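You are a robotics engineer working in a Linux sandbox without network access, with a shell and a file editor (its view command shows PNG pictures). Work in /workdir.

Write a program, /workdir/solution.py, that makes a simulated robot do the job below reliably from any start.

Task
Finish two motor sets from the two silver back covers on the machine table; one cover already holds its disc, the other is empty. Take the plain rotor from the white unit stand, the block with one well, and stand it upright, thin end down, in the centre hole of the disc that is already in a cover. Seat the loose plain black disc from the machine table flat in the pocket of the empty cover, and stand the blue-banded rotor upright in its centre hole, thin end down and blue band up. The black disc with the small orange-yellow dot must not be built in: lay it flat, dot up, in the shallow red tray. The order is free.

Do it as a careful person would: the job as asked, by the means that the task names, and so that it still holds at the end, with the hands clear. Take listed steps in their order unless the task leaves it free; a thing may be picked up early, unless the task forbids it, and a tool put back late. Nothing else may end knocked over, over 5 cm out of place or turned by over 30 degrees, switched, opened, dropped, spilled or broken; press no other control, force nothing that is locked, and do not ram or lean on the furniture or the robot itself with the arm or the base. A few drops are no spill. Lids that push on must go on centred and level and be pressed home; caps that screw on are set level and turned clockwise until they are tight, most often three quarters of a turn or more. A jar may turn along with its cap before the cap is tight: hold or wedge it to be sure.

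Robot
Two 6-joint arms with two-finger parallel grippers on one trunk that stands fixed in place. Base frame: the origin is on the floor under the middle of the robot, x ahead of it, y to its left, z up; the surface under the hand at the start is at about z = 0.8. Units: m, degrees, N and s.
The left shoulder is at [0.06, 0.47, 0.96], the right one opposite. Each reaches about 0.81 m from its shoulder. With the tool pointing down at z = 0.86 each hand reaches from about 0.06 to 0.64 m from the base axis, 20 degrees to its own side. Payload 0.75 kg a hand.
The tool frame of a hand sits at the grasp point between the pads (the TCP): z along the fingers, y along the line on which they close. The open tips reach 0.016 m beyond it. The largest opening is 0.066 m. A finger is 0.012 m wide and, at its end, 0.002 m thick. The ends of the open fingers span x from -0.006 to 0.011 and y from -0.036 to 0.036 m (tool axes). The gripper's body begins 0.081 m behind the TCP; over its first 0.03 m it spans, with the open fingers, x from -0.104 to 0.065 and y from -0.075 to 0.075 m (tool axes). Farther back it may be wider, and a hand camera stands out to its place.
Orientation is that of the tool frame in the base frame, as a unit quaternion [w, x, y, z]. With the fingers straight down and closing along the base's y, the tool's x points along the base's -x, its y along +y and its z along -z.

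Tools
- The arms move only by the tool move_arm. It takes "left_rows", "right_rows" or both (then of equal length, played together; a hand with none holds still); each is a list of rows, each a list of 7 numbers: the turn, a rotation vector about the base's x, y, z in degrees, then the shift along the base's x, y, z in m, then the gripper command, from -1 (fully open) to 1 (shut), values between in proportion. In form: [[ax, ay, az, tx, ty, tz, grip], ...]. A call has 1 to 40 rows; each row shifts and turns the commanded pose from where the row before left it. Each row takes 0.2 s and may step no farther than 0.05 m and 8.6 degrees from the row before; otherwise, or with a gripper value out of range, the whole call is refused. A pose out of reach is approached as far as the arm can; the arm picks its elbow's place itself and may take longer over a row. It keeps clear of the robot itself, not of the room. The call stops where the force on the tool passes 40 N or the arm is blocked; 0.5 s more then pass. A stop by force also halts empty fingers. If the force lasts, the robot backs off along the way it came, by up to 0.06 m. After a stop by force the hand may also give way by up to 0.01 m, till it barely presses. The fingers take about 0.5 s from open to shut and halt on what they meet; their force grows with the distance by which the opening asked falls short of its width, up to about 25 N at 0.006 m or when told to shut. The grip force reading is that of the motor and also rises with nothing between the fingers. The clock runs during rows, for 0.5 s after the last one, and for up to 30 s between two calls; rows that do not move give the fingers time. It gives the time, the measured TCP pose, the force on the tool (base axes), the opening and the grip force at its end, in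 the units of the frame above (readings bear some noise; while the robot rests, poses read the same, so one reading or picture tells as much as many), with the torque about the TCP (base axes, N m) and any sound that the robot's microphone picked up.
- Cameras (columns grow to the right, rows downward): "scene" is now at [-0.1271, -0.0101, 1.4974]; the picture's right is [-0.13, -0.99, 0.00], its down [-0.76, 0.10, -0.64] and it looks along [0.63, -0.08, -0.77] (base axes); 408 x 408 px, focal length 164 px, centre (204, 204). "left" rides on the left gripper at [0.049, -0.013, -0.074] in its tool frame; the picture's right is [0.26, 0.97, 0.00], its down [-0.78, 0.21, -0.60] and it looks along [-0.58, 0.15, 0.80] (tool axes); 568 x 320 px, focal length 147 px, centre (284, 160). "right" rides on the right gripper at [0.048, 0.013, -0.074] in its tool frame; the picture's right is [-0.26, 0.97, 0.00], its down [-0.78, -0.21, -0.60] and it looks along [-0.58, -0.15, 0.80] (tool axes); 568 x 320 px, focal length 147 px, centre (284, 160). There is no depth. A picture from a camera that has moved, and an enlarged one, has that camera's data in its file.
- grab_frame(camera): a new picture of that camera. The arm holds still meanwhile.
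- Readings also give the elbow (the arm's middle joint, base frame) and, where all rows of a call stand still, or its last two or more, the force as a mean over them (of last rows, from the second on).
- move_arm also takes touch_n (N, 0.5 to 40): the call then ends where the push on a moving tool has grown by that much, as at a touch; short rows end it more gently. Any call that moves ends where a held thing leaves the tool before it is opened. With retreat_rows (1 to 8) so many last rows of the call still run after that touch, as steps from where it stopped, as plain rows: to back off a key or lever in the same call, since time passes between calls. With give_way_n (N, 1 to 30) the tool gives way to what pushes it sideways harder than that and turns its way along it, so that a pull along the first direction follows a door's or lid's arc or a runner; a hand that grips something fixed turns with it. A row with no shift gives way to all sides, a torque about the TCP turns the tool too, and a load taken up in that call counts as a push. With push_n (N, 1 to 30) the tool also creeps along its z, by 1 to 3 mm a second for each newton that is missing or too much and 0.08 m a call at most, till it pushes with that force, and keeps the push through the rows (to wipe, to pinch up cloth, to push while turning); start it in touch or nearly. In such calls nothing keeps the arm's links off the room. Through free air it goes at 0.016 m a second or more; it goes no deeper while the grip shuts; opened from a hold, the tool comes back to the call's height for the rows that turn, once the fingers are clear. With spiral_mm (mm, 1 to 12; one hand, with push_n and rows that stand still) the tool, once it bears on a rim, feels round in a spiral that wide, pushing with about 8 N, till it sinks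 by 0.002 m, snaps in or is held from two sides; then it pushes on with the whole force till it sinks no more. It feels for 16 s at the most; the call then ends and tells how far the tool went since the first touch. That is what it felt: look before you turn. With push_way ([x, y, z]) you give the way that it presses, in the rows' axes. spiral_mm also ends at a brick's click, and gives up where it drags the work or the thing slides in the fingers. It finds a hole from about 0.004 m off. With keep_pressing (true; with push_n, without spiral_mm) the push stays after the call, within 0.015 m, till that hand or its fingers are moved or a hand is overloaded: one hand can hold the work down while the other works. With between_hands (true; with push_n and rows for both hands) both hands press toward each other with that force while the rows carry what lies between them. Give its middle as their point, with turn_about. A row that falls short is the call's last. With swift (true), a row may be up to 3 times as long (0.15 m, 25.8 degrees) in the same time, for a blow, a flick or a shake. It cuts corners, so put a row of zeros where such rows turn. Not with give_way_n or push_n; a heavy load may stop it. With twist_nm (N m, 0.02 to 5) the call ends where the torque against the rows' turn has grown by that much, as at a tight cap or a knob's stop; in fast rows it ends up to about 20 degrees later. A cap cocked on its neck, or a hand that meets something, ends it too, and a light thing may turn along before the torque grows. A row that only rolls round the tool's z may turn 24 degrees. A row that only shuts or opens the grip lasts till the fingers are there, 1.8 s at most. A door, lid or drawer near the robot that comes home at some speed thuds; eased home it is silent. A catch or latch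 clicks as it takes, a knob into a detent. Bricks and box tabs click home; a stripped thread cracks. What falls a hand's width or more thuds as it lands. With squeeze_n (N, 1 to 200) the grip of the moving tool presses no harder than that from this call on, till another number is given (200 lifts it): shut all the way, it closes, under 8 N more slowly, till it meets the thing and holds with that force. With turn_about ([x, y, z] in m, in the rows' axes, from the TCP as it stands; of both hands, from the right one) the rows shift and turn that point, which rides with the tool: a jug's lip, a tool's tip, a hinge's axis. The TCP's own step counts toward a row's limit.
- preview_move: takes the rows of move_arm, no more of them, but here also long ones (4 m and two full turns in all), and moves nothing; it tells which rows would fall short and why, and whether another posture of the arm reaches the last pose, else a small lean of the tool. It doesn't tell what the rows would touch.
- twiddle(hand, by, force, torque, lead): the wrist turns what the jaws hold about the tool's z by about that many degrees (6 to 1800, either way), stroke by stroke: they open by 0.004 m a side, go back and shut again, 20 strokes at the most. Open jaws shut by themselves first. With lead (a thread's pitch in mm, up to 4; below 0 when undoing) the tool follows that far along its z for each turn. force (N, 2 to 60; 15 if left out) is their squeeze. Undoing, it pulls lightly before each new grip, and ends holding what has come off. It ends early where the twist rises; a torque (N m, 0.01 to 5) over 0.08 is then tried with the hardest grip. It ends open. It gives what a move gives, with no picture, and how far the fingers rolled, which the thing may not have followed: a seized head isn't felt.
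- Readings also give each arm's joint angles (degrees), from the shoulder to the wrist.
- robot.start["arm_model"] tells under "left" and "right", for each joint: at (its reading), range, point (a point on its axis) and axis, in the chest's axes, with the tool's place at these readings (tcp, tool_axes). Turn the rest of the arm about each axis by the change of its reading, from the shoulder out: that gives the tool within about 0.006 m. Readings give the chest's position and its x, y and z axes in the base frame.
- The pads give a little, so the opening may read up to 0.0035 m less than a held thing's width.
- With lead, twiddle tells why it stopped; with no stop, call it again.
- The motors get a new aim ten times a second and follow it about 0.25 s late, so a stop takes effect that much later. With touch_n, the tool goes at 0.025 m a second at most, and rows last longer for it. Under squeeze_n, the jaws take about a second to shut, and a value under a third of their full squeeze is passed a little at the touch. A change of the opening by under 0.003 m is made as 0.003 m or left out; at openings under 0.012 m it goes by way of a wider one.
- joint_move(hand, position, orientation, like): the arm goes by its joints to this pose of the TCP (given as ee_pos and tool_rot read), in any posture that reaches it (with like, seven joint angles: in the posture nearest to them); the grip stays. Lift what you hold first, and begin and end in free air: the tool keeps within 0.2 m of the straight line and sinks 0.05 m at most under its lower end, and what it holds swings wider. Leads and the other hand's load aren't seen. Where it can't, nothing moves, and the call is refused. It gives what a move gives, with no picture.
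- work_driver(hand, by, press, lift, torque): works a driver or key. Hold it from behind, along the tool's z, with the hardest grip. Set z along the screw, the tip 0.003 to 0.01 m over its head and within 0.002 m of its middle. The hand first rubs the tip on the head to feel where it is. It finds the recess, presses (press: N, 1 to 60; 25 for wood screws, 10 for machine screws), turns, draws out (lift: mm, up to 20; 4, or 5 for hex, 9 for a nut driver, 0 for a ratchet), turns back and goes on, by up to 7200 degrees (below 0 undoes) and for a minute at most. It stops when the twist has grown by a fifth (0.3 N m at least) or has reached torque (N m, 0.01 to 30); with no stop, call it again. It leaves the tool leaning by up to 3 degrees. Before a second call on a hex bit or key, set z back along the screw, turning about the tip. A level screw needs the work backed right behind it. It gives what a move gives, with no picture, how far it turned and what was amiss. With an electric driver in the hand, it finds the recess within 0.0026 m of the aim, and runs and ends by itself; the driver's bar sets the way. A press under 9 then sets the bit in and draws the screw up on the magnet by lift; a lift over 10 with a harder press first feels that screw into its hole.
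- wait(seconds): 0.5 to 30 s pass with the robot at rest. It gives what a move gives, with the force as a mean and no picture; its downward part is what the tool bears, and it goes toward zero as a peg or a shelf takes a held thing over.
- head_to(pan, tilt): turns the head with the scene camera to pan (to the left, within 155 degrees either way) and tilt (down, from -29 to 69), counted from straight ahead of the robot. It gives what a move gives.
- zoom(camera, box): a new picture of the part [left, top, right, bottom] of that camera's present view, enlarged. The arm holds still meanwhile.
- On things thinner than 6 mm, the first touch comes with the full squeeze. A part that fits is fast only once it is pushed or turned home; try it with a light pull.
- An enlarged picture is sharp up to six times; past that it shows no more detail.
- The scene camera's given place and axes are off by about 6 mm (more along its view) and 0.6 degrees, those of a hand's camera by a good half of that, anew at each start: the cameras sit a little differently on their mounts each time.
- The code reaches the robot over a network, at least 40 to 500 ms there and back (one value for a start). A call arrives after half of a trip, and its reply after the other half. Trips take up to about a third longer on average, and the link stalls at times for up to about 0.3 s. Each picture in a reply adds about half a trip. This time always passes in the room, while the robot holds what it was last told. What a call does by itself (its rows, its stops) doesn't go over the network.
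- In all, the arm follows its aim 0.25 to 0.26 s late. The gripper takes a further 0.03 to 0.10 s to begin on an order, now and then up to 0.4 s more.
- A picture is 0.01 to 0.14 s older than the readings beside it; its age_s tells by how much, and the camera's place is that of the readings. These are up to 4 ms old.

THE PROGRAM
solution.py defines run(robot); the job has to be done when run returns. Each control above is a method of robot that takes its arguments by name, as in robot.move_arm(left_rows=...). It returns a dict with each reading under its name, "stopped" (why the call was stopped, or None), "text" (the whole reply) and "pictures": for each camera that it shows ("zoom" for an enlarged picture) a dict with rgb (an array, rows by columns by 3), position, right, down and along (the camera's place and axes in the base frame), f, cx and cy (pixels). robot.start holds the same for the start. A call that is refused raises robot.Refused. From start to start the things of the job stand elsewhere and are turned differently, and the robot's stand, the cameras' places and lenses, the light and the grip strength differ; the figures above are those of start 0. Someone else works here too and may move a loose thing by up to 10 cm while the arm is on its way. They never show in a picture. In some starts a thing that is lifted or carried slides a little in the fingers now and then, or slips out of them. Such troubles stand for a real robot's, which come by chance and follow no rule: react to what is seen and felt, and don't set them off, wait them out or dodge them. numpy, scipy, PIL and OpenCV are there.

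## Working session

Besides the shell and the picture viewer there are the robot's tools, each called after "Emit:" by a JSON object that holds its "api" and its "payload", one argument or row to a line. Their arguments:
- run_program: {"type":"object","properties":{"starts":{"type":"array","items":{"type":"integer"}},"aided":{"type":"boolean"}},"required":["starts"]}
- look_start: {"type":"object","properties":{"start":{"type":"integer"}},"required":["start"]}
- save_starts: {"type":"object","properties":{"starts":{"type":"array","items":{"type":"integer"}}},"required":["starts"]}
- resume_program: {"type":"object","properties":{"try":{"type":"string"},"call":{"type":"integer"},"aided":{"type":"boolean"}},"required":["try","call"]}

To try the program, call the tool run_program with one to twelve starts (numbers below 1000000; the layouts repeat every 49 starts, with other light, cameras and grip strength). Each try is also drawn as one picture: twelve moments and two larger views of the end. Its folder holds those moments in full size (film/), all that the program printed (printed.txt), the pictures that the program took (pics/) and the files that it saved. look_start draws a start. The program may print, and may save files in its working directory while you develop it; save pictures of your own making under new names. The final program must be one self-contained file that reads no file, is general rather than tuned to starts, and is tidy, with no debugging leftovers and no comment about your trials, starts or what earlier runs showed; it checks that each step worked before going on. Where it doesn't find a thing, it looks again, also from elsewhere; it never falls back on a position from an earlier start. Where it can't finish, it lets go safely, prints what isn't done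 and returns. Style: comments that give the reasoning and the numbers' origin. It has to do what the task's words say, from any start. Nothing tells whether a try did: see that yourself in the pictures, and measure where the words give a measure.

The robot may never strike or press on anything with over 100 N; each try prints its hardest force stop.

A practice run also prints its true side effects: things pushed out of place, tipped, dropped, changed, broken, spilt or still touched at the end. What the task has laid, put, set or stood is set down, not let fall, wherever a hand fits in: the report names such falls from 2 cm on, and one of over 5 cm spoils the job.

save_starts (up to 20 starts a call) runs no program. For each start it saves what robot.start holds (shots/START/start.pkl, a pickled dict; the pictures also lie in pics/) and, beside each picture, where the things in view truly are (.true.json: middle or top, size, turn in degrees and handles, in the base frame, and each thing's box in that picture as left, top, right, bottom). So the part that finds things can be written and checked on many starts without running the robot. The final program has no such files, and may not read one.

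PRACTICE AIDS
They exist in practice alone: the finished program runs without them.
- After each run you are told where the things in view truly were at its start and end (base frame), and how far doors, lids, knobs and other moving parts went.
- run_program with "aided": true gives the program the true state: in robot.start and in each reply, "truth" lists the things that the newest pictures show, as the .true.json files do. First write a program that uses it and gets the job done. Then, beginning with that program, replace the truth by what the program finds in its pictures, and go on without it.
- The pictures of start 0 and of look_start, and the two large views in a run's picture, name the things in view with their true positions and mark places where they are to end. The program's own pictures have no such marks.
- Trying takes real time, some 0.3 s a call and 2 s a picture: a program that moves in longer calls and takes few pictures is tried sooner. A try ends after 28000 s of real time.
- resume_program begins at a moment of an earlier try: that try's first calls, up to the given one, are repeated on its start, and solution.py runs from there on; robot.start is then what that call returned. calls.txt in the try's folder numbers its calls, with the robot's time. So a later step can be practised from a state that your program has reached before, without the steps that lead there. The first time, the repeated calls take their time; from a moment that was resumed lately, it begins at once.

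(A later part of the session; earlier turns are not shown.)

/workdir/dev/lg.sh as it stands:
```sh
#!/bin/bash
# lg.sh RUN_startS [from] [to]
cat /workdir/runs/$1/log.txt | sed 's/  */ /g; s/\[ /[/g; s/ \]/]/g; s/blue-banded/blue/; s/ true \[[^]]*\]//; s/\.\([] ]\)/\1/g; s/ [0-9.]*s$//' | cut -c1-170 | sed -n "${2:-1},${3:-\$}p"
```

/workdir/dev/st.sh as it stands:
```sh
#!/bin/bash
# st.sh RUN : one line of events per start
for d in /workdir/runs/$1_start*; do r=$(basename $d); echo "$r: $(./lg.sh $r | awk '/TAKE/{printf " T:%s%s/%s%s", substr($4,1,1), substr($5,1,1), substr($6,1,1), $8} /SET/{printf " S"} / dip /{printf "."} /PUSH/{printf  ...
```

Emit:
{"api": "run_program", "payload": {
  "starts": [1,2,3,4],
  "aided": true
}}

```text
start 1: the program ran to its end; ended at 538 s after 272 calls; force stops 5, the hardest at 40 N; side effects: rotor is still touched; picture: runs/029_start1/film.png
truly, at the start (base frame, m): rotor middle [0.477, 0.015, 0.912], turned -90.0 degrees; inertia disc bore top [0.415, 0.18, 0.798], turned -102.0 degrees; inertia disc middle [0.308, -0.147, 0.804], turned 114.0 degrees; back cover pocket top [0.461, -0.1, 0.813], turned 173.0 degrees; blue banded rotor middle [0.455, -0.302, 0.82], turned -90.0 degrees; inertia disc bore top [0.308, -0.147, 0.785], turned -63.0 degrees; test disc middle [0.323, 0.053, 0.806], turned 171.0 degrees; red reject tray top [0.742, -0.263, 0.803], turned 2.0 degrees; bench scale middle [0.41, -0.5, 0.809], turned -90.0 degrees; back cover middle [0.461, -0.1, 0.812], turned 175.0 degrees; arbor press ram middle [0.66, -0.5, 1.123], slid to 0.0 (shut 0.0, open 0.039); bench scale tare button middle [0.324, -0.555, 0.819], slid to -0.0 (shut 0.0, open 0.002); top drawer middle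 [0.436, 0.576, 0.637], slid to 0.0 (shut 0.0, open 0.34); white unit stand middle [0.477, 0.015, 0.834], turned -90.0 degrees; arbor press lever middle [0.666, -0.545, 1.228], turned to -0.0 degrees (shut 0.0, open 90.0); green rack middle [0.595, -0.04, 0.811], turned -90.0 degrees
truly, at the end (base frame, m): rotor middle [0.142, -0.004, 0.852], turned -29.0 degrees; inertia disc bore top [0.414, 0.179, 0.798], turned -102.0 degrees; inertia disc middle [0.308, -0.147, 0.804], turned 114.0 degrees; blue banded rotor middle [0.391, -0.075, 0.82], turned -6.0 degrees; inertia disc bore top [0.308, -0.147, 0.785], turned -63.0 degrees; test disc middle [0.323, 0.053, 0.806], turned 171.0 degrees; red reject tray top [0.742, -0.263, 0.803], turned 2.0 degrees; back cover middle [0.463, -0.1, 0.812], turned 174.0 degrees; white unit stand middle [0.477, 0.015, 0.834], turned -90.0 degrees; back button middle [0.572, 0.35, 0.839], slid to -0.0 (shut 0.0, open 0.004); inertia disc middle [0.414, 0.179, 0.817], turned -90.0 degrees; back cover middle [0.415, 0.18, 0.812], turned -90.0 degrees; press button middle [0.572, 0.3, 0.839], slid to -0.0 (shut 0.0, open 0.004); counter reset button middle [0.572, 0.25, 0.839], slid to -0.0 (shut 0.0, open 0.004); press power switch middle [0.576, 0.2, 0.844], turned to 90.0 degrees (shut 0.0, open 90.0); green rack middle [0.595, -0.04, 0.811], turned -90.0 degrees
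truly, parts that move: arbor press ram slides from 0 (shut) to 39 (open) mm: 0 at the start, 0 to 0 on the way, 0 at the end; bench scale tare button slides from 0 (shut) to 2 (open) mm: -0 at the start, -0 to -0 on the way, -0 at the end; top drawer slides from 0 (shut) to 340 (open) mm: 0 at the start, 0 to 0 on the way, 0 at the end; arbor press lever turns from 0 (shut) to 90 (open) degrees: -0 at the start, -0 to -0 on the way, -0 at the end; gauge measure button slides from 0 (shut) to 4 (open) mm: -0 at the start, -0 to -0 on the way, -0 at the end; gauge probe slides from 0 (shut) to 60 (open) mm: -0 at the start, -0 to -0 on the way, -0 at the end; press power switch turns from 0 (shut) to 90 (open) degrees: 90 at the start, 90 to 90 on the way, 90 at the end; index button slides from 0 (shut) to 4 (open) mm: -0 at the start, -0 to -0 on the way, -0 at the end
 there
the right hand cannot set the plain rotor down there
the right hand cannot set the plain rotor down there
the right hand cannot set the plain rotor down there
the right hand cannot set the plain rotor down there
the right hand cannot set the plain rotor down there
the right hand cannot set the plain rotor down there
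the right hand cannot set the plain rotor down there
the right hand cannot set the plain rotor down there
the right hand cannot set the plain rotor down there
the right hand cannot set the plain rotor down there
the right hand cannot set the plain rotor down there
the right hand cannot set the plain rotor down there
the right hand cannot set the plain rotor down there
the right hand cannot set the plain rotor down there
the right hand cannot set the plain rotor down there
the right hand cannot set the plain rotor down there
the right hand cannot set the plain rotor down there
the right hand cannot set the plain rotor down there
the right hand cannot set the plain rotor down there
the right hand cannot set the plain rotor down there
the right hand cannot set the plain rotor down there
the right hand cannot set the plain rotor down there
the right hand cannot set the plain rotor down there
the right hand cannot set the plain rotor down there
the right hand cannot set the plain rotor down there
the right hand cannot set the plain rotor down there
the right hand cannot set the plain rotor down there
the right hand cannot set the plain rotor down there
the right hand cannot set the plain rotor down there
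the right hand cannot set the plain rotor down there
the right hand cannot set the plain rotor down there
the right hand cannot set the plain rotor down there
the right hand cannot set the plain rotor down there
the right hand cannot set the plain rotor down there
the right hand cannot set the plain rotor down there
the right hand cannot set the plain rotor down there
the right hand cannot set the plain rotor down there
the right hand cannot set the plain rotor down there
the right hand cannot set the plain rotor down there
the right hand cannot set the plain rotor down there
the right hand cannot set the plain rotor down there
the right hand cannot set the plain rotor down there
Not done: the plain rotor is not seen in place in the built-in disc.
Not done: the plain disc is not seen in place in the empty cover.
Not done: the dotted disc is not seen in place in the tray.
Not done: the blue-banded rotor is not seen in place in the plain disc.

start 2: the program ran to its end; ended at 792 s after 554 calls; force stops 29, the hardest at 40 N; side effects: none; picture: runs/029_start2/film.png
truly, at the start (base frame, m): rotor middle [0.527, 0.015, 0.912], turned -90.0 degrees; inertia disc bore top [0.465, 0.18, 0.798], turned -102.0 degrees; inertia disc middle [0.361, -0.124, 0.804], turned -177.0 degrees; back cover pocket top [0.493, -0.156, 0.813], turned -45.0 degrees; blue banded rotor middle [0.505, -0.303, 0.82], turned -90.0 degrees; inertia disc bore top [0.361, -0.124, 0.785], turned 6.0 degrees; test disc middle [0.386, 0.077, 0.806], turned -63.0 degrees; red reject tray top [0.76, -0.339, 0.803], turned -2.0 degrees; back cover middle [0.493, -0.156, 0.812], turned -43.0 degrees; bench scale middle [0.46, -0.5, 0.809], turned -90.0 degrees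; white unit stand middle [0.527, 0.015, 0.834], turned -90.0 degrees; bench scale tare button middle [0.374, -0.555, 0.819], slid to -0.0 (shut 0.0, open 0.002); top drawer middle [0.486, 0.576, 0.637], slid to 0.0 (shut 0.0, open 0.34); green rack middle [0.645, -0.04, 0.811], turned -90.0 degrees
truly, at the end (base frame, m): rotor middle [0.465, 0.179, 0.88], turned 170.0 degrees; inertia disc bore top [0.465, 0.18, 0.798], turned -102.0 degrees; inertia disc middle [0.492, -0.147, 0.817], turned -178.0 degrees; back cover pocket top [0.492, -0.148, 0.813], turned -45.0 degrees; blue banded rotor middle [0.493, -0.147, 0.88], turned 67.0 degrees; inertia disc bore top [0.492, -0.147, 0.798], turned 5.0 degrees; test disc middle [0.562, -0.031, 0.874], turned -98.0 degrees; red reject tray top [0.76, -0.339, 0.803], turned -2.0 degrees; bench scale tare button middle [0.374, -0.555, 0.819], slid to -0.0 (shut 0.0, open 0.002); bench scale middle [0.46, -0.5, 0.809], turned -90.0 degrees; gauge measure button middle [0.395, -0.718, 0.842], slid to -0.0 (shut 0.0, open 0.004); inertia disc middle [0.465, 0.18, 0.817], turned -90.0 degrees; back cover middle [0.465, 0.18, 0.812], turned -90.0 degrees; arbor press ram middle [0.71, -0.5, 1.123], slid to 0.0 (shut 0.0, open 0.039); back cover middle [0.492, -0.148, 0.812], turned -43.0 degrees; press power switch middle [0.626, 0.2, 0.844], turned to 90.0 degrees (shut 0.0, open 90.0)
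truly, parts that move: bench scale tare button slides from 0 (shut) to 2 (open) mm: -0 at the start, -0 to -0 on the way, -0 at the end; top drawer slides from 0 (shut) to 340 (open) mm: 0 at the start, 0 to 0 on the way, 0 at the end; gauge measure button slides from 0 (shut) to 4 (open) mm: -0 at the start, -0 to -0 on the way, -0 at the end; gauge probe slides from 0 (shut) to 60 (open) mm: -0 at the start, -0 to -0 on the way, -0 at the end; arbor press ram slides from 0 (shut) to 39 (open) mm: 0 at the start, 0 to 0 on the way, 0 at the end; arbor press lever turns from 0 (shut) to 90 (open) degrees: -0 at the start, -0 to -0 on the way, -0 at the end; index button slides from 0 (shut) to 4 (open) mm: -0 at the start, -0 to -0 on the way, -0 at the end; back button slides from 0 (shut) to 4 (open) mm: -0 at the start, -0 to -0 on the way, -0 at the end
 tool passed its limit at 40 N (the readings are from after the stop); the commanded pose is now the measured one
the right arm stopped: stopped in row 5 (right hand): the force on the tool passed its limit at 40 N (the readings are from after the stop); the commanded pose is now the measured one
the right arm stopped: stopped in row 5 (right hand): the force on the tool passed its limit at 40 N (the readings are from after the stop); the commanded pose is now the measured one
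the right arm stopped: stopped in row 5 (right hand): the force on the tool passed its limit at 40 N (the readings are from after the stop); the commanded pose is now the measured one
the right arm stopped: stopped in row 5 (right hand): the force on the tool passed its limit at 40 N (the readings are from after the stop); the commanded pose is now the measured one
the blue-banded rotor does not come up
the right arm stopped: stopped in row 3 (right hand): the force on the tool passed its limit at 40 N (the readings are from after the stop); the commanded pose is now the measured one
the blue-banded rotor does not come up
the blue-banded rotor does not come up
the blue-banded rotor does not come up
the blue-banded rotor does not come up
the blue-banded rotor does not come up
the blue-banded rotor does not come up
the blue-banded rotor does not come up
the blue-banded rotor does not come up
the blue-banded rotor does not come up
the blue-banded rotor does not come up
the blue-banded rotor does not come up
the blue-banded rotor does not come up
the blue-banded rotor does not come up
the blue-banded rotor does not come up
the blue-banded rotor does not come up
the right arm stopped: stopped in row 4 (right hand): the force on the tool passed its limit at 40 N (the readings are from after the stop); the commanded pose is now the measured one
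the right arm stopped: stopped in row 5 (right hand): the force on the tool passed its limit at 40 N (the readings are from after the stop); the commanded pose is now the measured one
the right arm stopped: stopped in row 17 (right hand): the held thing left the tool; the commanded pose is now the measured one
the dotted disc is not in the fingers, which read 0 mm
no hand can take the dotted disc
no hand can take the dotted disc
no hand can take the dotted disc
no hand can take the dotted disc
no hand can take the dotted disc
no hand can take the dotted disc
no hand can take the dotted disc
Not done: the dotted disc is not seen in place in the tray.

start 3: the program ran to its end; ended at 597 s after 339 calls; force stops 1, the hardest at 40 N; side effects: none; picture: runs/029_start3/film.png
truly, at the start (base frame, m): rotor middle [0.477, 0.015, 0.912], turned -90.0 degrees; inertia disc bore top [0.415, 0.18, 0.798], turned -102.0 degrees; inertia disc middle [0.307, -0.188, 0.804], turned 151.0 degrees; back cover pocket top [0.446, -0.104, 0.813], turned -78.0 degrees; blue banded rotor middle [0.455, -0.302, 0.82], turned -90.0 degrees; inertia disc bore top [0.307, -0.188, 0.785], turned -26.0 degrees; test disc middle [0.305, 0.024, 0.806], turned 13.0 degrees; red reject tray top [0.646, -0.343, 0.803], turned 179.0 degrees; bench scale middle [0.41, -0.5, 0.809], turned -90.0 degrees; arbor press ram middle [0.66, -0.5, 1.123], slid to 0.0 (shut 0.0, open 0.039); bench scale tare button middle [0.324, -0.555, 0.819], slid to -0.0 (shut 0.0, open 0.002); back cover middle [0.446, -0.104, 0.812], turned -76.0 degrees; red reject tray middle [0.646, -0.343, 0.815], turned 179.0 degrees; arbor press lever middle [0.666, -0.545, 1.228], turned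 to -0.0 degrees (shut 0.0, open 90.0); top drawer middle [0.436, 0.576, 0.637], slid to 0.0 (shut 0.0, open 0.34); white unit stand middle [0.477, 0.015, 0.834], turned -90.0 degrees
truly, at the end (base frame, m): rotor middle [0.417, 0.18, 0.88], turned 168.0 degrees; inertia disc bore top [0.416, 0.18, 0.798], turned -101.0 degrees; inertia disc middle [0.449, -0.103, 0.817], turned 152.0 degrees; back cover pocket top [0.447, -0.104, 0.813], turned -78.0 degrees; blue banded rotor middle [0.448, -0.104, 0.88], turned 135.0 degrees; inertia disc bore top [0.449, -0.103, 0.798], turned -25.0 degrees; test disc middle [0.623, -0.343, 0.81], turned -32.0 degrees; red reject tray top [0.647, -0.343, 0.803], turned 178.0 degrees; bench scale tare button middle [0.324, -0.555, 0.819], slid to -0.0 (shut 0.0, open 0.002); bench scale middle [0.41, -0.5, 0.809], turned -90.0 degrees; gauge measure button middle [0.345, -0.718, 0.842], slid to -0.0 (shut 0.0, open 0.004); arbor press ram middle [0.66, -0.5, 1.123], slid to 0.0 (shut 0.0, open 0.039); inertia disc middle [0.416, 0.18, 0.817], turned -89.0 degrees; back cover middle [0.416, 0.18, 0.812], turned -90.0 degrees; gauge probe middle [0.4, -0.794, 0.955], slid to -0.0 (shut 0.0, open 0.06); press power switch middle [0.576, 0.2, 0.844], turned to 90.0 degrees (shut 0.0, open 90.0)
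truly, parts that move: arbor press ram slides from 0 (shut) to 39 (open) mm: 0 at the start, 0 to 0 on the way, 0 at the end; bench scale tare button slides from 0 (shut) to 2 (open) mm: -0 at the start, -0 to -0 on the way, -0 at the end; arbor press lever turns from 0 (shut) to 90 (open) degrees: -0 at the start, -0 to -0 on the way, -0 at the end; top drawer slides from 0 (shut) to 340 (open) mm: 0 at the start, 0 to 0 on the way, 0 at the end; gauge measure button slides from 0 (shut) to 4 (open) mm: -0 at the start, -0 to -0 on the way, -0 at the end; gauge probe slides from 0 (shut) to 60 (open) mm: -0 at the start, -0 to -0 on the way, -0 at the end; press power switch turns from 0 (shut) to 90 (open) degrees: 90 at the start, 90 to 90 on the way, 90 at the end; index button slides from 0 (shut) to 4 (open) mm: -0 at the start, -0 to -0 on the way, -0 at the end
the right camera does not show the blue-banded rotor where it should be
the left arm stopped: stopped in row 3 (left hand): the force on the tool passed its limit at 40 N (the readings are from after the stop); the commanded pose is now the measured one
the right arm stopped: stopped in row 34 (right hand): the held thing left the tool; the commanded pose is now the measured one
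the blue-banded rotor is not in the fingers, which read 0 mm

start 4: the program ran to its end; ended at 718 s after 408 calls; force stops 0; side effects: rotor on the floor; picture: runs/029_start4/film.png
truly, at the start (base frame, m): rotor middle [0.477, 0.065, 0.912], turned -90.0 degrees; inertia disc bore top [0.415, 0.23, 0.798], turned -102.0 degrees; inertia disc middle [0.341, -0.171, 0.804], turned 126.0 degrees; back cover pocket top [0.479, -0.053, 0.813], turned 0.0 degrees; blue banded rotor middle [0.455, -0.253, 0.82], turned -90.0 degrees; inertia disc bore top [0.341, -0.171, 0.785], turned -51.0 degrees; test disc middle [0.337, -0.071, 0.806], turned 155.0 degrees; red reject tray top [0.709, -0.223, 0.803], turned -33.0 degrees; index button middle [0.572, 0.45, 0.839], slid to -0.0 (shut 0.0, open 0.004); back cover middle [0.479, -0.053, 0.812], turned 2.0 degrees; back button middle [0.572, 0.4, 0.839], slid to -0.0 (shut 0.0, open 0.004); top drawer middle [0.436, 0.626, 0.637], slid to 0.0 (shut 0.0, open 0.34); bench scale middle [0.41, -0.45, 0.809], turned -90.0 degrees; white unit stand middle [0.477, 0.065, 0.834], turned -90.0 degrees; press button middle [0.572, 0.35, 0.839], slid to -0.0 (shut 0.0, open 0.004); bench scale tare button middle [0.324, -0.505, 0.819], slid to -0.0 (shut 0.0, open 0.002)
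truly, at the end (base frame, m): inertia disc bore top [0.415, 0.23, 0.798], turned -102.0 degrees; inertia disc middle [0.479, -0.053, 0.817], turned 163.0 degrees; back cover pocket top [0.479, -0.053, 0.813], turned 1.0 degrees; blue banded rotor middle [0.479, -0.054, 0.88], turned -22.0 degrees; inertia disc bore top [0.479, -0.053, 0.798], turned -14.0 degrees; test disc middle [0.697, -0.226, 0.81], turned 13.0 degrees; red reject tray top [0.709, -0.223, 0.803], turned -33.0 degrees; bench scale tare button middle [0.324, -0.505, 0.819], slid to -0.0 (shut 0.0, open 0.002); bench scale middle [0.41, -0.45, 0.809], turned -90.0 degrees; gauge measure button middle [0.345, -0.668, 0.842], slid to -0.0 (shut 0.0, open 0.004); index button middle [0.572, 0.45, 0.839], slid to -0.0 (shut 0.0, open 0.004); back button middle [0.572, 0.4, 0.839], slid to -0.0 (shut 0.0, open 0.004); inertia disc middle [0.415, 0.23, 0.817], turned -90.0 degrees; back cover middle [0.415, 0.23, 0.812], turned -90.0 degrees; press button middle [0.572, 0.35, 0.839], slid to -0.0 (shut 0.0, open 0.004); gauge probe middle [0.4, -0.744, 0.955], slid to -0.0 (shut 0.0, open 0.06)
truly, parts that move: index button slides from 0 (shut) to 4 (open) mm: -0 at the start, -0 to -0 on the way, -0 at the end; back button slides from 0 (shut) to 4 (open) mm: -0 at the start, -0 to -0 on the way, -0 at the end; top drawer slides from 0 (shut) to 340 (open) mm: 0 at the start, 0 to 0 on the way, 0 at the end; press button slides from 0 (shut) to 4 (open) mm: -0 at the start, -0 to -0 on the way, -0 at the end; bench scale tare button slides from 0 (shut) to 2 (open) mm: -0 at the start, -0 to -0 on the way, -0 at the end; gauge measure button slides from 0 (shut) to 4 (open) mm: -0 at the start, -0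 to -0 on the way, -0 at the end; gauge probe slides from 0 (shut) to 60 (open) mm: -0 at the start, -0 to -0 on the way, -0 at the end; arbor press ram slides from 0 (shut) to 39 (open) mm: 0 at the start, 0 to 0 on the way, 0 at the end
the left arm stopped: stopped in row 9 (left hand): the held thing left the tool; the commanded pose is now the measured one
the plain rotor is not in the fingers, which read 0 mm
the left camera does not show the plain rotor where it should be
the right arm stopped: stopped in row 24 (right hand): the held thing left the tool; the commanded pose is now the measured one
the dotted disc is not in the fingers, which read 0 mm
the left arm stopped: stopped in row 7 (left hand): the held thing left the tool; the commanded pose is now the measured one
the blue-banded rotor is not in the fingers, which read 0 mm
no hand can take the plain rotor
no hand can take the plain rotor
no hand can take the plain rotor
no hand can take the plain rotor
no hand can take the plain rotor
no hand can take the plain rotor
no hand can take the plain rotor
Not done: the plain rotor is not seen in place in the built-in disc.
```

```bash
cd /workdir/dev; ./st.sh 029 | cut -c1-420; ./lg.sh 029_start1 | grep -v " v[0-9][0-9][0-9] .* ok \|fingers \|edge miss" | cut -c1-175 | uniq | tail -60
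```

```text
029_start1:  | T:pr/r55 ASIDE | T:br/r55 ASIDE | T:br/r60 ASIDE | T:pr/r60 ASIDE | T:br/r75 ASIDE | T:pr/r65 ASIDE | T:br/r75 ASIDE | | T:pr/r50 S ! S ! S ! S ! S ! ASIDE ! ASIDE ! ASIDE ! ASIDE ! ASIDE ! ASIDE ! ASIDE ! ASIDE ! ASIDE ! ASIDE ! ASIDE ! ASIDE ! ASIDE ! ASIDE ! ASIDE ! ASIDE ! ASIDE ! ASIDE ! ASIDE ! ASIDE ! ASIDE ! ASIDE ! ASIDE ! ASIDE ! ASIDE ! ASIDE ! ASIDE ! ASIDE ! ASIDE ! ASIDE ! ASIDE ! ASIDE !
029_start2:  | T:pr/l55 ASIDE | T:br/r55 ASIDE ! ASIDE ! ASIDE ! ASIDE ! ASIDE ! ASIDE ! ASIDE ! ASIDE ! ASIDE ! ASIDE ! ASIDE ! ! ! ! ! ! ! ! ! ! ! ! ! ! ! ! ! ! ASIDE ! ASIDE ! ASIDE ! ASIDE ! ASIDE ! ! ! ! ! ! ! ! ! ! ! ! ! ! ! ! ! ! ! ! ! ! ! ! ASIDE ! ASIDE ! ASIDE | T:pr/l60 S.. T:pd/r15 S. T:dd/r35 S ! ! | ! | ! | T:br/r60 S... ! | ! | ! | ! | ! | !
029_start3:  | T:pr/r65 ASIDE | T:br/r60 ! | T:pr/l90 ! | T:br/r65 ASIDE | T:pr/l110 ASIDE | T:br/r75 ASIDE ! ASIDE ! | T:br/r55 ASIDE | | T:pr/l55 S.. T:pd/r5 S. T:dd/r15 S. T:br/r55 S.. |
029_start4:  | T:pr/l55 ASIDE | T:br/r55 ASIDE | T:pr/l60 ASIDE ! ASIDE ! miss:plain | T:br/l55 ASIDE miss:plain | T:br/l55 ASIDE miss:plain | miss:plain | SEARCH miss:plain T:pr/l50 ! miss:plain | T:pd/r15 S. T:dd/r35 S ! ! miss:plain | T:dd/r35 S. T:br/l50 S ! ! miss:plain | T:br/l50 S.. SEARCH | ! | ! | ! | ! | ! | ! | ! | !
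 515.2 c269 PRINT the right hand cannot set the plain rotor down there
 515.2 c269 ASIDE plain rotor
 515.2 c269 PRINT the right hand cannot set the plain rotor down there
 515.2 c269 ASIDE plain rotor
 515.2 c269 PRINT the right hand cannot set the plain rotor down there
 515.2 c269 ASIDE plain rotor
 515.2 c269 PRINT the right hand cannot set the plain rotor down there
 515.2 c269 ASIDE plain rotor
 515.2 c269 PRINT the right hand cannot set the plain rotor down there
 515.2 c269 ASIDE plain rotor
 515.2 c269 PRINT the right hand cannot set the plain rotor down there
 515.2 c269 ASIDE plain rotor
 515.2 c269 PRINT the right hand cannot set the plain rotor down there
 515.2 c269 ASIDE plain rotor
 515.2 c269 PRINT the right hand cannot set the plain rotor down there
 515.2 c269 ASIDE plain rotor
 515.2 c269 PRINT the right hand cannot set the plain rotor down there
 515.2 c269 ASIDE plain rotor
 515.2 c269 PRINT the right hand cannot set the plain rotor down there
 515.2 c269 ASIDE plain rotor
 515.2 c269 PRINT the right hand cannot set the plain rotor down there
 515.2 c269 ASIDE plain rotor
 515.2 c269 PRINT the right hand cannot set the plain rotor down there
 515.2 c269 ASIDE plain rotor
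 515.2 c269 PRINT the right hand cannot set the plain rotor down there
 515.2 c269 ASIDE plain rotor
 515.2 c269 PRINT the right hand cannot set the plain rotor down there
 515.2 c269 ASIDE plain rotor
 515.2 c269 PRINT the right hand cannot set the plain rotor down there
 515.2 c269 ASIDE plain rotor
 515.2 c269 PRINT the right hand cannot set the plain rotor down there
 515.2 c269 ASIDE plain rotor
 515.2 c269 PRINT the right hand cannot set the plain rotor down there
 515.2 c269 ASIDE plain rotor
 515.2 c269 PRINT the right hand cannot set the plain rotor down there
 515.2 c269 ASIDE plain rotor
 515.2 c269 PRINT the right hand cannot set the plain rotor down there
 515.2 c269 ASIDE plain rotor
 515.2 c269 PRINT the right hand cannot set the plain rotor down there
 515.2 c269 ASIDE plain rotor
 515.2 c269 PRINT the right hand cannot set the plain rotor down there
 515.2 c269 ASIDE plain rotor
 515.2 c269 PRINT the right hand cannot set the plain rotor down there
 515.2 c269 ASIDE plain rotor
 515.2 c269 PRINT the right hand cannot set the plain rotor down there
 515.2 c269 ASIDE plain rotor
 515.2 c269 PRINT the right hand cannot set the plain rotor down there
 515.2 c269 ASIDE plain rotor
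 515.2 c269 PRINT the right hand cannot set the plain rotor down there
 515.2 c269 ASIDE plain rotor
 515.2 c269 PRINT the right hand cannot set the plain rotor down there
 515.2 c269 ASIDE plain rotor
 535.1 c270 line miss [0.7 0 38.7 -0.2 0.4] F [-18 -30 15] over 0.7
 536.7 c271 jaws 54 -> 54.2
 537.9 c272 line miss [-3.1 -2.9 -33.4 -1.5 0.7] F [16 23 -11] over -2.2
 537.9 c272 PRINT Not done: the plain rotor is not seen in place in the built-in disc.
 537.9 c272 PRINT Not done: the plain disc is not seen in place in the empty cover.
 537.9 c272 PRINT Not done: the dotted disc is not seen in place in the tray.
 537.9 c272 PRINT Not done: the blue rotor is not seen in place in the plain disc.
 537.9 c272 END real 900 cpu 70
```

```bash
cd /workdir/dev; ./lg.sh 029_start1 | grep -v " v[0-9][0-9][0-9] .* ok \|fingers \|edge miss\|jaws" | cut -c1-165 | awk '!s[substr($0,12)]++' | tail -62; echo; grep -n "HELD" ../runs/029_start1/log.txt | tail -12 | cut -c1-200
```

```text
 254.6 c139 line miss [-1.5 0.2 -1 -0.1 0] F [6 1 -4] over -4.1
 256.8 c142 taken; grip error [-2.5 -0.1 -0.1 0 0.8 0]
 256.8 c142 ASIDE blue rotor
 261.2 c143 line miss [0.8 0.6 2 0.1 0] F [1 0 -9] over -1.5
 261.2 c143 relieved q [17.2 22.2 98.7 18.3 54.9 98.3] over -1.5 limit 10.7
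 265.6 c144 travel right to [455.2 -336.3 860.4] miss [1.4 0.2 3.3 -0.2 -0.1 0.4] q [17 13.6 113.3 7.1 38 161.9] zero [-0.1 -0.2 0.8 -0.9 -0.7 -0.7]
 268.8 c147 line miss [0.1 0.6 -2.9 -0.3 0.5] F [4 1 -12] over -2.4
 271.0 c148 line miss [0.6 0.2 2.8 0.2 -0.3] F [0 -1 -9] over -2.4
 275.9 c150 line miss [0.5 0.1 0.3 0 0.1] F [6 2 -2] over -5.3
 283.5 c151 travel right to [330 -440 1040] miss [-0.3 0.5 -0.6 -0.4 0.8 0.5] q [6.8 -15.6 110 0.6 86.7 6.9] zero [-0.1 -0.2 0.7 -0.9 -0.7 -0.7]
 283.5 c160 TAKE plain rotor right lean 65
 296.0 c162 travel right to [360.5 -57.7 914.7] miss [-0.9 -0.6 0.3 -0.5 0.1 -0.2] q [45.6 26.6 83.5 26.4 61.4 106] zero [-0.1 -0.2 0.7 -0.9 -0.7 -0.7]
 300.2 c166 line miss [0.5 0.5 0.8 -0.2 -0.1] F [1 0 -1] over -3.5
 304.0 c168 line miss [-0.8 -1.5 -0.9 -0 -0] F [-6 -6 -2] over -3.4
 306.2 c171 taken; grip error [-2.1 -0.1 1.2 0.2 0.2 -0]
 310.5 c172 line miss [1.4 3 1.3 0.2 0.1] F [9 7 -8] over -0.3
 310.5 c172 relieved q [45.5 30.3 87.8 29.4 53.1 100.7] over -0.3 limit 10.7
 323.4 c174 travel right to [449.4 -203.4 859.8] miss [-0.4 -1 1.6 0.3 -0.1 0] q [42.3 21.9 103.2 -28.4 41.6 -109.8] zero [-0.1 -0.1 0.7 -0.9 -0.7 -0.7]
 326.6 c177 line miss [-0.8 -0.6 -1.3 0 0.1] F [-4 -3 -8] over -1.3
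 329.0 c178 line miss [-0.5 -0.3 3.4 -0 -0.3] F [-6 -5 -6] over -1.3
 333.8 c180 line miss [-0.3 -0.9 -2.5 -0.2 0.4] F [-5 -5 -4] over -4.4
 340.1 c181 travel right to [330 -440 1040] miss [-0.8 1.8 -1.9 -0.1 0.8 -0.1] q [6.9 -15.8 110.5 1 86.2 7.5] zero [-0.1 -0.1 0.6 -1 -0.6 -0.7]
 354.7 c192 travel right to [457.4 -335.4 915] miss [-1.2 -2 0.3 -0.2 0.5 -0.3] q [17 8.6 108.5 5.5 48.9 164.7] zero [-0.1 -0.1 0.6 -1 -0.6 -0.7]
 359.1 c196 line miss [-0.3 0.7 0.4 -0 0.1] F [4 1 -1] over -5.2
 362.9 c198 line miss [-1.1 -1.2 -0.1 -0.1 0.1] F [-6 -2 -3] over -5.0
 366.7 c202 taken; grip error [-0.9 -0.1 -1.1 0.2 0.4 -0]
 371.1 c203 line miss [0.1 -0.1 1.4 0 -0.1] F [1 0 -8] over -2.5
 371.1 c203 relieved q [17.3 13.7 112.9 6.3 38.8 163.4] over -2.5 limit 10.7
 386.4 c205 travel right to [391.4 -88.5 858.8] miss [-0.3 0.4 0.1 0.2 0.2 -0.1] q [52.2 46.6 56.8 -6.7 90 -29.8] zero [-0.1 -0.1 0.5 -1 -0.6 -0.7]
 389.9 c208 line miss [0.3 0.3 2.1 -0.2 0] F [0 0 -8] over 0.9
 392.5 c209 line miss [1.1 0.9 4.3 0.1 -0] F [-9 -13 -9] over 1.0
 397.3 c211 line miss [-0.2 0.3 -2.6 -0.1 -0.2] F [4 5 0] over -2.3
 405.2 c212 travel right to [330 -440 1040] miss [0.7 3.6 -0.4 -0.1 0.4 -0.2] q [7.3 -15.7 110.2 0.9 86.2 8.1] zero [-0.1 -0.1 0.5 -1 -0.6 -0.7]
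 405.2 c230 TAKE plain rotor right lean 50
 425.4 c232 travel right to [449.8 -203.5 914] miss [1 -1.2 0.2 -0.4 0.4 0] q [46.9 15.2 108 -49.1 42.8 -92.1] zero [-0.1 -0.1 0.5 -1 -0.6 -0.7]
 429.8 c236 line miss [-1.3 -0.3 0.3 0 0.2] F [-2 -4 -2] over -4.7
 433.6 c238 line miss [-0 -0.2 0.1 -0 -0] F [0 2 -1] over -4.4
 437.6 c242 taken; grip error [-1.1 -0 1 -0.1 -0.2 -0]
 437.6 c242 SET plain rotor
 441.9 c243 line miss [1.7 2.2 1.4 -0 -0.2] F [7 9 -9] over -1.7
 441.9 c244 relieved q [47.3 20.9 111.4 -59.6 36.9 -77.5] over -1.7 limit 10.7
 451.6 c245 PRINT the right arm stopped: stopped in row 38 (right hand): the force on the tool passed its limit at 40 N (the readings are from after the stop); the c
 459.4 c247 relieved q [57.4 50.7 61.7 11.5 123.1 -29.3] over -0.3 limit 10.7
 466.6 c248 PRINT the right arm stopped: stopped in row 30 (right hand): the force on the tool passed its limit at 40 N (the readings are from after the stop); the c
 470.8 c250 PRINT the right arm stopped: stopped in row 13 (right hand): the force on the tool passed its limit at 40 N (the readings are from after the stop); the c
 472.8 c251 line miss [2.2 1.8 -3.7 0.5 -0.2] F [6 8 -7] over 2.3
 478.8 c253 relieved q [57 53.6 60.7 18.7 123.1 -27.4] over -0.2 limit 10.7
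 487.4 c254 travel right to [418.9 171.1 919.8] miss [-0.2 0.7 -7.3 -0.2 0.3 0.3] q [57.1 59.1 35.1 24.2 38.9 -29.6] zero [-0.1 -0.1 0.5 -1 -0.5 -0.7]
 490.3 c257 line miss [0.4 0.9 -3 -0.1 0.1] F [4 6 -11] over 3.7
 498.6 c264 PRINT the right arm stopped: stopped in row 4 (right hand): the force on the tool passed its limit at 40 N (the readings are from after the stop); the co
 501.4 c265 line miss [0.2 -1.5 -9.2 -0.6 -0.1] F [15 23 -6] over 3.7
 503.4 c266 line miss [-0.7 1.1 6.6 0.4 0] F [11 16 -4] over 3.7
 510.9 c268 relieved q [57.1 63 50 58.6 123.7 -28.3] over 0.6 limit 10.7
 515.2 c269 PRINT the right arm stopped: stopped in row 6 (right hand): the force on the tool passed its limit at 40 N (the readings are from after the stop); the co
 515.2 c269 PRINT the right hand cannot set the plain rotor down there
 535.1 c270 line miss [0.7 0 38.7 -0.2 0.4] F [-18 -30 15] over 0.7
 537.9 c272 line miss [-3.1 -2.9 -33.4 -1.5 0.7] F [16 23 -11] over -2.2
 537.9 c272 PRINT Not done: the plain rotor is not seen in place in the built-in disc.
 537.9 c272 PRINT Not done: the plain disc is not seen in place in the empty cover.
 537.9 c272 PRINT Not done: the dotted disc is not seen in place in the tray.
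 537.9 c272 PRINT Not done: the blue rotor is not seen in place in the plain disc.
 537.9 c272 END real 900 cpu 70

209: 306.2 c171   v082 right plain rotor HELD ok f153 sup 0.66 n 78 sur 0.7 err [ 3.2 -4.2 -0.4] tilt 89.8/90 true [0.359, -0.06, 0.82] 0.2s
246: 366.7 c202   v098 right blue-banded rotor HELD ok f160 sup 0.73 n 104 sur 1.1 err [-1.  -4.2 -0.5] tilt 89.8/90 true [0.451, -0.335, 0.82] 0.2s
254: 386.4 c207   v101 right blue-banded rotor HELD ok f184 sup 0.72 n 103 sur 0.9 err [ 2.7 -4.2  0.4] tilt 90.0/90 true [0.389, -0.078, 0.854] 0.1s
295: 437.6 c242   v123 right plain rotor HELD ok f147 sup 0.77 n 82 sur 1.1 err [ 0.8 -4.5 -1.1] tilt 90.3/90 true [0.442, -0.199, 0.82] 0.2s
299: 441.9 c244   v124 right plain rotor HELD ok f149 sup 0.78 n 84 sur 1.0 err [ 0.7 -4.2 -1.2] tilt 91.1/90 true [0.444, -0.197, 0.861] 0.2s
303: 451.6 c246   v125 right plain rotor HELD ok f150 sup 0.69 n 74 sur 0.8 err [ 5.5 -4.6  2.7] tilt 7.2/8 true [0.411, 0.177, 1.012] 0.1s
307: 466.6 c249   v126 right plain rotor HELD ok f149 sup 0.74 n 79 sur 0.4 err [ 5.7 -4.4  4.9] tilt 5.1/6 true [0.414, 0.178, 0.991] 0.1s
311: 472.8 c252   v127 right plain rotor HELD ok f149 sup 0.69 n 74 sur 0.6 err [ 5.  -1.2  2.8] tilt 36.1/35 true [0.298, 0.12, 0.901] 0.2s
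314: 487.4 c255   v128 right plain rotor HELD ok f150 sup 0.72 n 77 sur 0.8 err [ 4.9 -3.7  2.7] tilt 0.5/1 true [0.415, 0.179, 0.915] 0.1s
318: 490.3 c258   v131 right plain rotor HELD ok f149 sup 0.80 n 86 sur 0.6 err [ 5.  -4.1  1.2] tilt 0.1/1 true [0.415, 0.181, 0.904] 0.1s
323: 490.3 c260   v136 scene plain rotor HELD ok f1050 sup 0.79 n 58 sur 2.6 err [ 4.5 -5.6  0.6] tilt 0.9/2 true [0.415, 0.181, 0.904] 0.1s
331: 503.4 c267   v137 right plain rotor HELD ok f150 sup 0.77 n 82 sur 1.2 err [ 5.6 -4.8  1. ] tilt 1.2/0 true [0.413, 0.181, 0.928] 0.1s
```

```bash
cd /workdir/dev; ./lg.sh 029_start4 | sed -n '/TAKE plain rotor left lean 60/,$p' | grep -v " v[0-9][0-9][0-9] scene .* ok \|fingers \|edge miss\|jaws" | cut -c1-165 | head -34; grep -n "plain rotor" ../runs/029_start4/log.txt | grep -v "^.*TAKE\|PRINT" | sed -n '14,200p' | cut -c1-190 | awk 'NR%2==1' | head -24
```

```text
 132.6 c74 TAKE plain rotor left lean 60
 143.0 c76 travel left to [455.5 407.9 914.7] miss [-1.8 0.4 0.9 0.1 0.2 -0.2] q [19.5 27.2 84.3 -22.9 91.1 -36.7] zero [-1.1 0.2 0 3.7 1 -0.9]
 143.0 c77 v031 left plain rotor ok f295 sup 0.56 n 91 sur 1.8 err [-2.4 -4.7 0] tilt 90.1/90
 145.9 c78 line miss [-1.1 -0.5 -0.1 -0.1 -0] F [-8 3 -3] over -3.8
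 145.9 c79 v032 left plain rotor ok f243 sup 0.64 n 99 sur 1.4 err [-2.5 -4.7 0] tilt 90.1/90
 149.4 c80 line miss [-0.5 1.4 -0.5 0.1 0.1] F [-4 2 -4] over -3.7
 149.4 c81 v033 left plain rotor ok f173 sup 0.64 n 95 sur 1.6 err [-2.6 -4.4 -0] tilt 90.1/90
 152.8 c84 v034 left plain rotor HELD ok f163 sup 0.61 n 70 sur 1.4 err [-2.7 -4 -0.3] tilt 88.6/90
 152.8 c84 taken; grip error [-1.1 0 -0 -0.3 1.4 0]
 152.8 c84 ASIDE plain rotor
 156.7 c85 line miss [1.8 -0.8 1.9 -0.1 -0.1] F [9 -3 -8] over -1.2
 156.7 c85 relieved q [19.5 31.8 87.1 -23 83.5 -33.7] over -1.2 limit 10.7
 159.7 c86 PRINT the left arm stopped: stopped in row 9 (left hand): the held thing left the tool; the commanded pose is now the measured one
 159.7 c86 ASIDE plain rotor
 159.7 c86 relieved q [26.5 21.1 105.1 -29.1 73.5 -39] over -2.6 limit 10.7
 161.6 c87 travel left to [387.7 396.4 858.6] miss [2.1 -0.1 3.9 -0.2 -0.6 -0] q [28.3 18.9 110.5 -30.3 70.3 -40.4] zero [-1.1 0 0.1 3.5 1 -0.8]
 161.6 c87 PRINT the plain rotor is not in the fingers, which read 0 mm
 167.9 c89 travel left to [330 440 1040] miss [-3.1 -0 -9.4 -0.8 0.6 -0.3] q [6.9 -16.4 112.9 -2.6 83 6.1] zero [-1.1 0 0.1 3.5 1 -0.8]
 167.9 c98 find plain rotor MISSING
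 167.9 c98 STOCK done [0, 0, 0, 0]
 167.9 c98 TAKE blue rotor left lean 55
 192.6 c100 travel left to [391.6 -127.8 914.4] miss [0.6 0.4 -2.1 0.5 -0.1 0.3] q [58.5 53.8 38.4 11.2 55 153.8] zero [-1.1 0 0.1 3.5 1 -0.8]
 192.6 c101 v042 left blue rotor ok f309 sup 0.52 n 98 sur 2.3 err [-4.4 -1.8 -0] tilt 90.0/90
 192.6 c102 v043 left plain disc ok f409 sup 0.96 n 74 sur 1.4 err [-4.2 -2.7 0.5] tilt 0.2/0
 192.6 c103 v044 left dotted disc ok f434 sup 0.96 n 100 sur 1.6 err [-4.4 -2.7 -0.1] tilt 0.1/0
 196.3 c104 line miss [0.3 -0.5 -0.5 0.2 0] F [-10 16 -3] over -1.4
 196.3 c105 v045 left blue rotor ok f242 sup 0.57 n 104 sur 2.4 err [-4.6 -1.2 -0.1] tilt 90.0/90
 199.6 c106 line miss [-1.4 0.8 -4.6 0.1 0] F [13 -20 -3] over -1.4
 199.6 c107 v046 left blue rotor ok f164 sup 0.63 n 107 sur 2.2 err [-4.9 -1.1 -0.2] tilt 90.0/90
 202.9 c110 v047 left blue rotor HELD ok f159 sup 0.62 n 88 sur 1.4 err [-4.9 -2 -1.1] tilt 91.0/90
 202.9 c110 taken; grip error [-0.6 -0 -0.3 0.6 -0.8 0]
 202.9 c110 ASIDE blue rotor
 206.8 c111 line miss [0.2 -2.3 3.6 0.1 -0] F [-7 8 -12] over 3.1
 213.3 c112 relieved q [56.8 57.8 60.8 54.4 124 148.2] over 0.1 limit 10.7
105: 159.7 c86  ASIDE plain rotor
158: 242.8 c130 find plain rotor MISSING
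205: 300.8 c167 find plain rotor MISSING
218: 362.5 c181 find plain rotor Rotor err [436.8  -7.9 807.1] tilt 76.8/90 true [0.195, 0.43, 0.02]
225: 394.2 c186   v086 left plain rotor  FAIL f211 sup 0.28 n 44 sur 2.0 err [436.8  -7.9 807.1] tilt 76.8/90 true [0.195, 0.43, 0.02] 0.3s
306: 494.0 c247 find plain rotor MISSING
421: 670.5 c334 find plain rotor Rotor err [ 211.8 -351.2  803.2] tilt 75.4/90 true [0.195, 0.43, 0.02]
442: 693.1 c354   v184 scene plain rotor  FAIL f1016 sup 0.09 n 14 sur 2.9 err [ 211.8 -351.2  803.2] tilt 75.5/90 true [0.195, 0.43, 0.02] 0.3s
464: 693.1 c372   v198 scene plain rotor  FAIL f1016 sup 0.11 n 18 sur 2.2 err [ 211.7 -351.1  803.2] tilt 75.5/90 true [0.195, 0.43, 0.02] 0.3s
486: 693.1 c390   v212 scene plain rotor  FAIL f1016 sup 0.15 n 27 sur 2.4 err [ 211.7 -351.   803.2] tilt 75.5/90 true [0.195, 0.43, 0.02] 0.4s
508: 693.1 c408   v226 scene plain rotor  FAIL f1016 sup 0.15 n 28 sur 3.7 err [ 211.7 -351.   803.2] tilt 75.5/90 true [0.195, 0.43, 0.02] 0.4s
```

```bash
cd /workdir/dev; ./lg.sh 029_start2 | sed -n '/TAKE blue rotor right lean 55/,$p' | grep -v " v[0-9][0-9][0-9] .* ok \|fingers \|edge miss\|jaws" | cut -c1-165 | head -42
```

```text
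 84.2 c38 TAKE blue rotor right lean 55
 98.3 c40 travel right to [494.2 -300.4 914.5] miss [-0.8 0.8 0.2 -0 0.1 -0.1] q [17.3 52.7 40.4 11.4 120.3 20] zero [0 0 0 0 0 0]
 102.8 c44 line miss [0.3 0.7 1.6 0 -0.3] F [-2 1 -2] over -2.0
 106.6 c46 line miss [-0.5 -0.5 -1.3 -0 0.5] F [1 0 -2] over -1.9
 109.0 c49 taken; grip error [-1.5 0.1 -0.8 -0.1 0.2 -0]
 109.0 c49 ASIDE blue rotor
 113.6 c50 PRINT the right arm stopped: stopped in row 14 (right hand): the force on the tool passed its limit at 40 N (the readings are from after the stop); the co
 113.6 c50 ASIDE blue rotor
 115.6 c51 line miss [-1.2 -0.7 -5.6 -0 0.9] F [-13 -5 -10] over 1.2
 119.7 c52 relieved q [17.3 64.3 41.2 56.8 125 19.5] over 0.9 limit 10.7
 123.8 c53 PRINT the right arm stopped: stopped in row 4 (right hand): the force on the tool passed its limit at 40 N (the readings are from after the stop); the com
 123.8 c53 ASIDE blue rotor
 123.8 c53 relieved q [17.4 64.3 41.5 55.9 124.8 19.2] over 0.9 limit 10.7
 128.0 c54 PRINT the right arm stopped: stopped in row 3 (right hand): the force on the tool passed its limit at 40 N (the readings are from after the stop); the com
 128.0 c54 ASIDE blue rotor
 128.0 c54 relieved q [17.4 64.4 41.7 55.3 124.6 19.1] over 0.9 limit 10.7
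 132.1 c55 PRINT the right arm stopped: stopped in row 4 (right hand): the force on the tool passed its limit at 40 N (the readings are from after the stop); the com
 132.1 c55 ASIDE blue rotor
 132.1 c55 relieved q [17.4 64.4 42.2 54.7 124.4 18.9] over 0.9 limit 10.7
 136.3 c56 PRINT the right arm stopped: stopped in row 3 (right hand): the force on the tool passed its limit at 40 N (the readings are from after the stop); the com
 136.3 c56 ASIDE blue rotor
 136.3 c56 relieved q [17.4 64.3 42.7 53.7 124.1 18.5] over 0.9 limit 10.7
 140.4 c57 PRINT the right arm stopped: stopped in row 3 (right hand): the force on the tool passed its limit at 40 N (the readings are from after the stop); the com
 140.4 c57 ASIDE blue rotor
 140.4 c57 relieved q [17.4 64.3 43.2 53 123.8 18.3] over 0.8 limit 10.7
 144.5 c58 PRINT the right arm stopped: stopped in row 4 (right hand): the force on the tool passed its limit at 40 N (the readings are from after the stop); the com
 144.5 c72 ASIDE blue rotor
 152.7 c73 relieved q [17.4 64.4 43.9 56.5 123.4 18.4] over 0.8 limit 10.7
 157.1 c74 PRINT the right arm stopped: stopped in row 4 (right hand): the force on the tool passed its limit at 40 N (the readings are from after the stop); the com
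 157.1 c88 ASIDE blue rotor
 157.1 c88 relieved q [17.4 64.4 44.2 55.8 123.3 18.3] over 0.8 limit 10.7
 167.9 c89 PRINT the right arm stopped: stopped in row 4 (right hand): the force on the tool passed its limit at 40 N (the readings are from after the stop); the com
 170.0 c90 line miss [-0.2 -0 -2 0.2 0.5] F [1 1 -7] over 0.9
 170.0 c104 ASIDE blue rotor
 170.0 c104 relieved q [17.9 64.8 42 55.1 124.9 21] over 0.9 limit 10.7
 181.0 c105 PRINT the right arm stopped: stopped in row 4 (right hand): the force on the tool passed its limit at 40 N (the readings are from after the stop); the co
 181.0 c119 ASIDE blue rotor
 181.0 c119 relieved q [17.8 64.7 42.6 54.5 124.6 20.8] over 0.8 limit 10.7
 191.9 c120 PRINT the right arm stopped: stopped in row 4 (right hand): the force on the tool passed its limit at 40 N (the readings are from after the stop); the co
 193.9 c121 line miss [-2 1.2 -9.8 -0.1 0.4] F [13 4 -13] over 0.9
 195.3 c122 line miss [-1.7 1.6 -9 -0.2 0.6] F [-3 -1 -12] over 0.9
 196.9 c123 line miss [-3 2.9 -8.1 -0.1 0.8] F [10 3 -15] over 0.9
```

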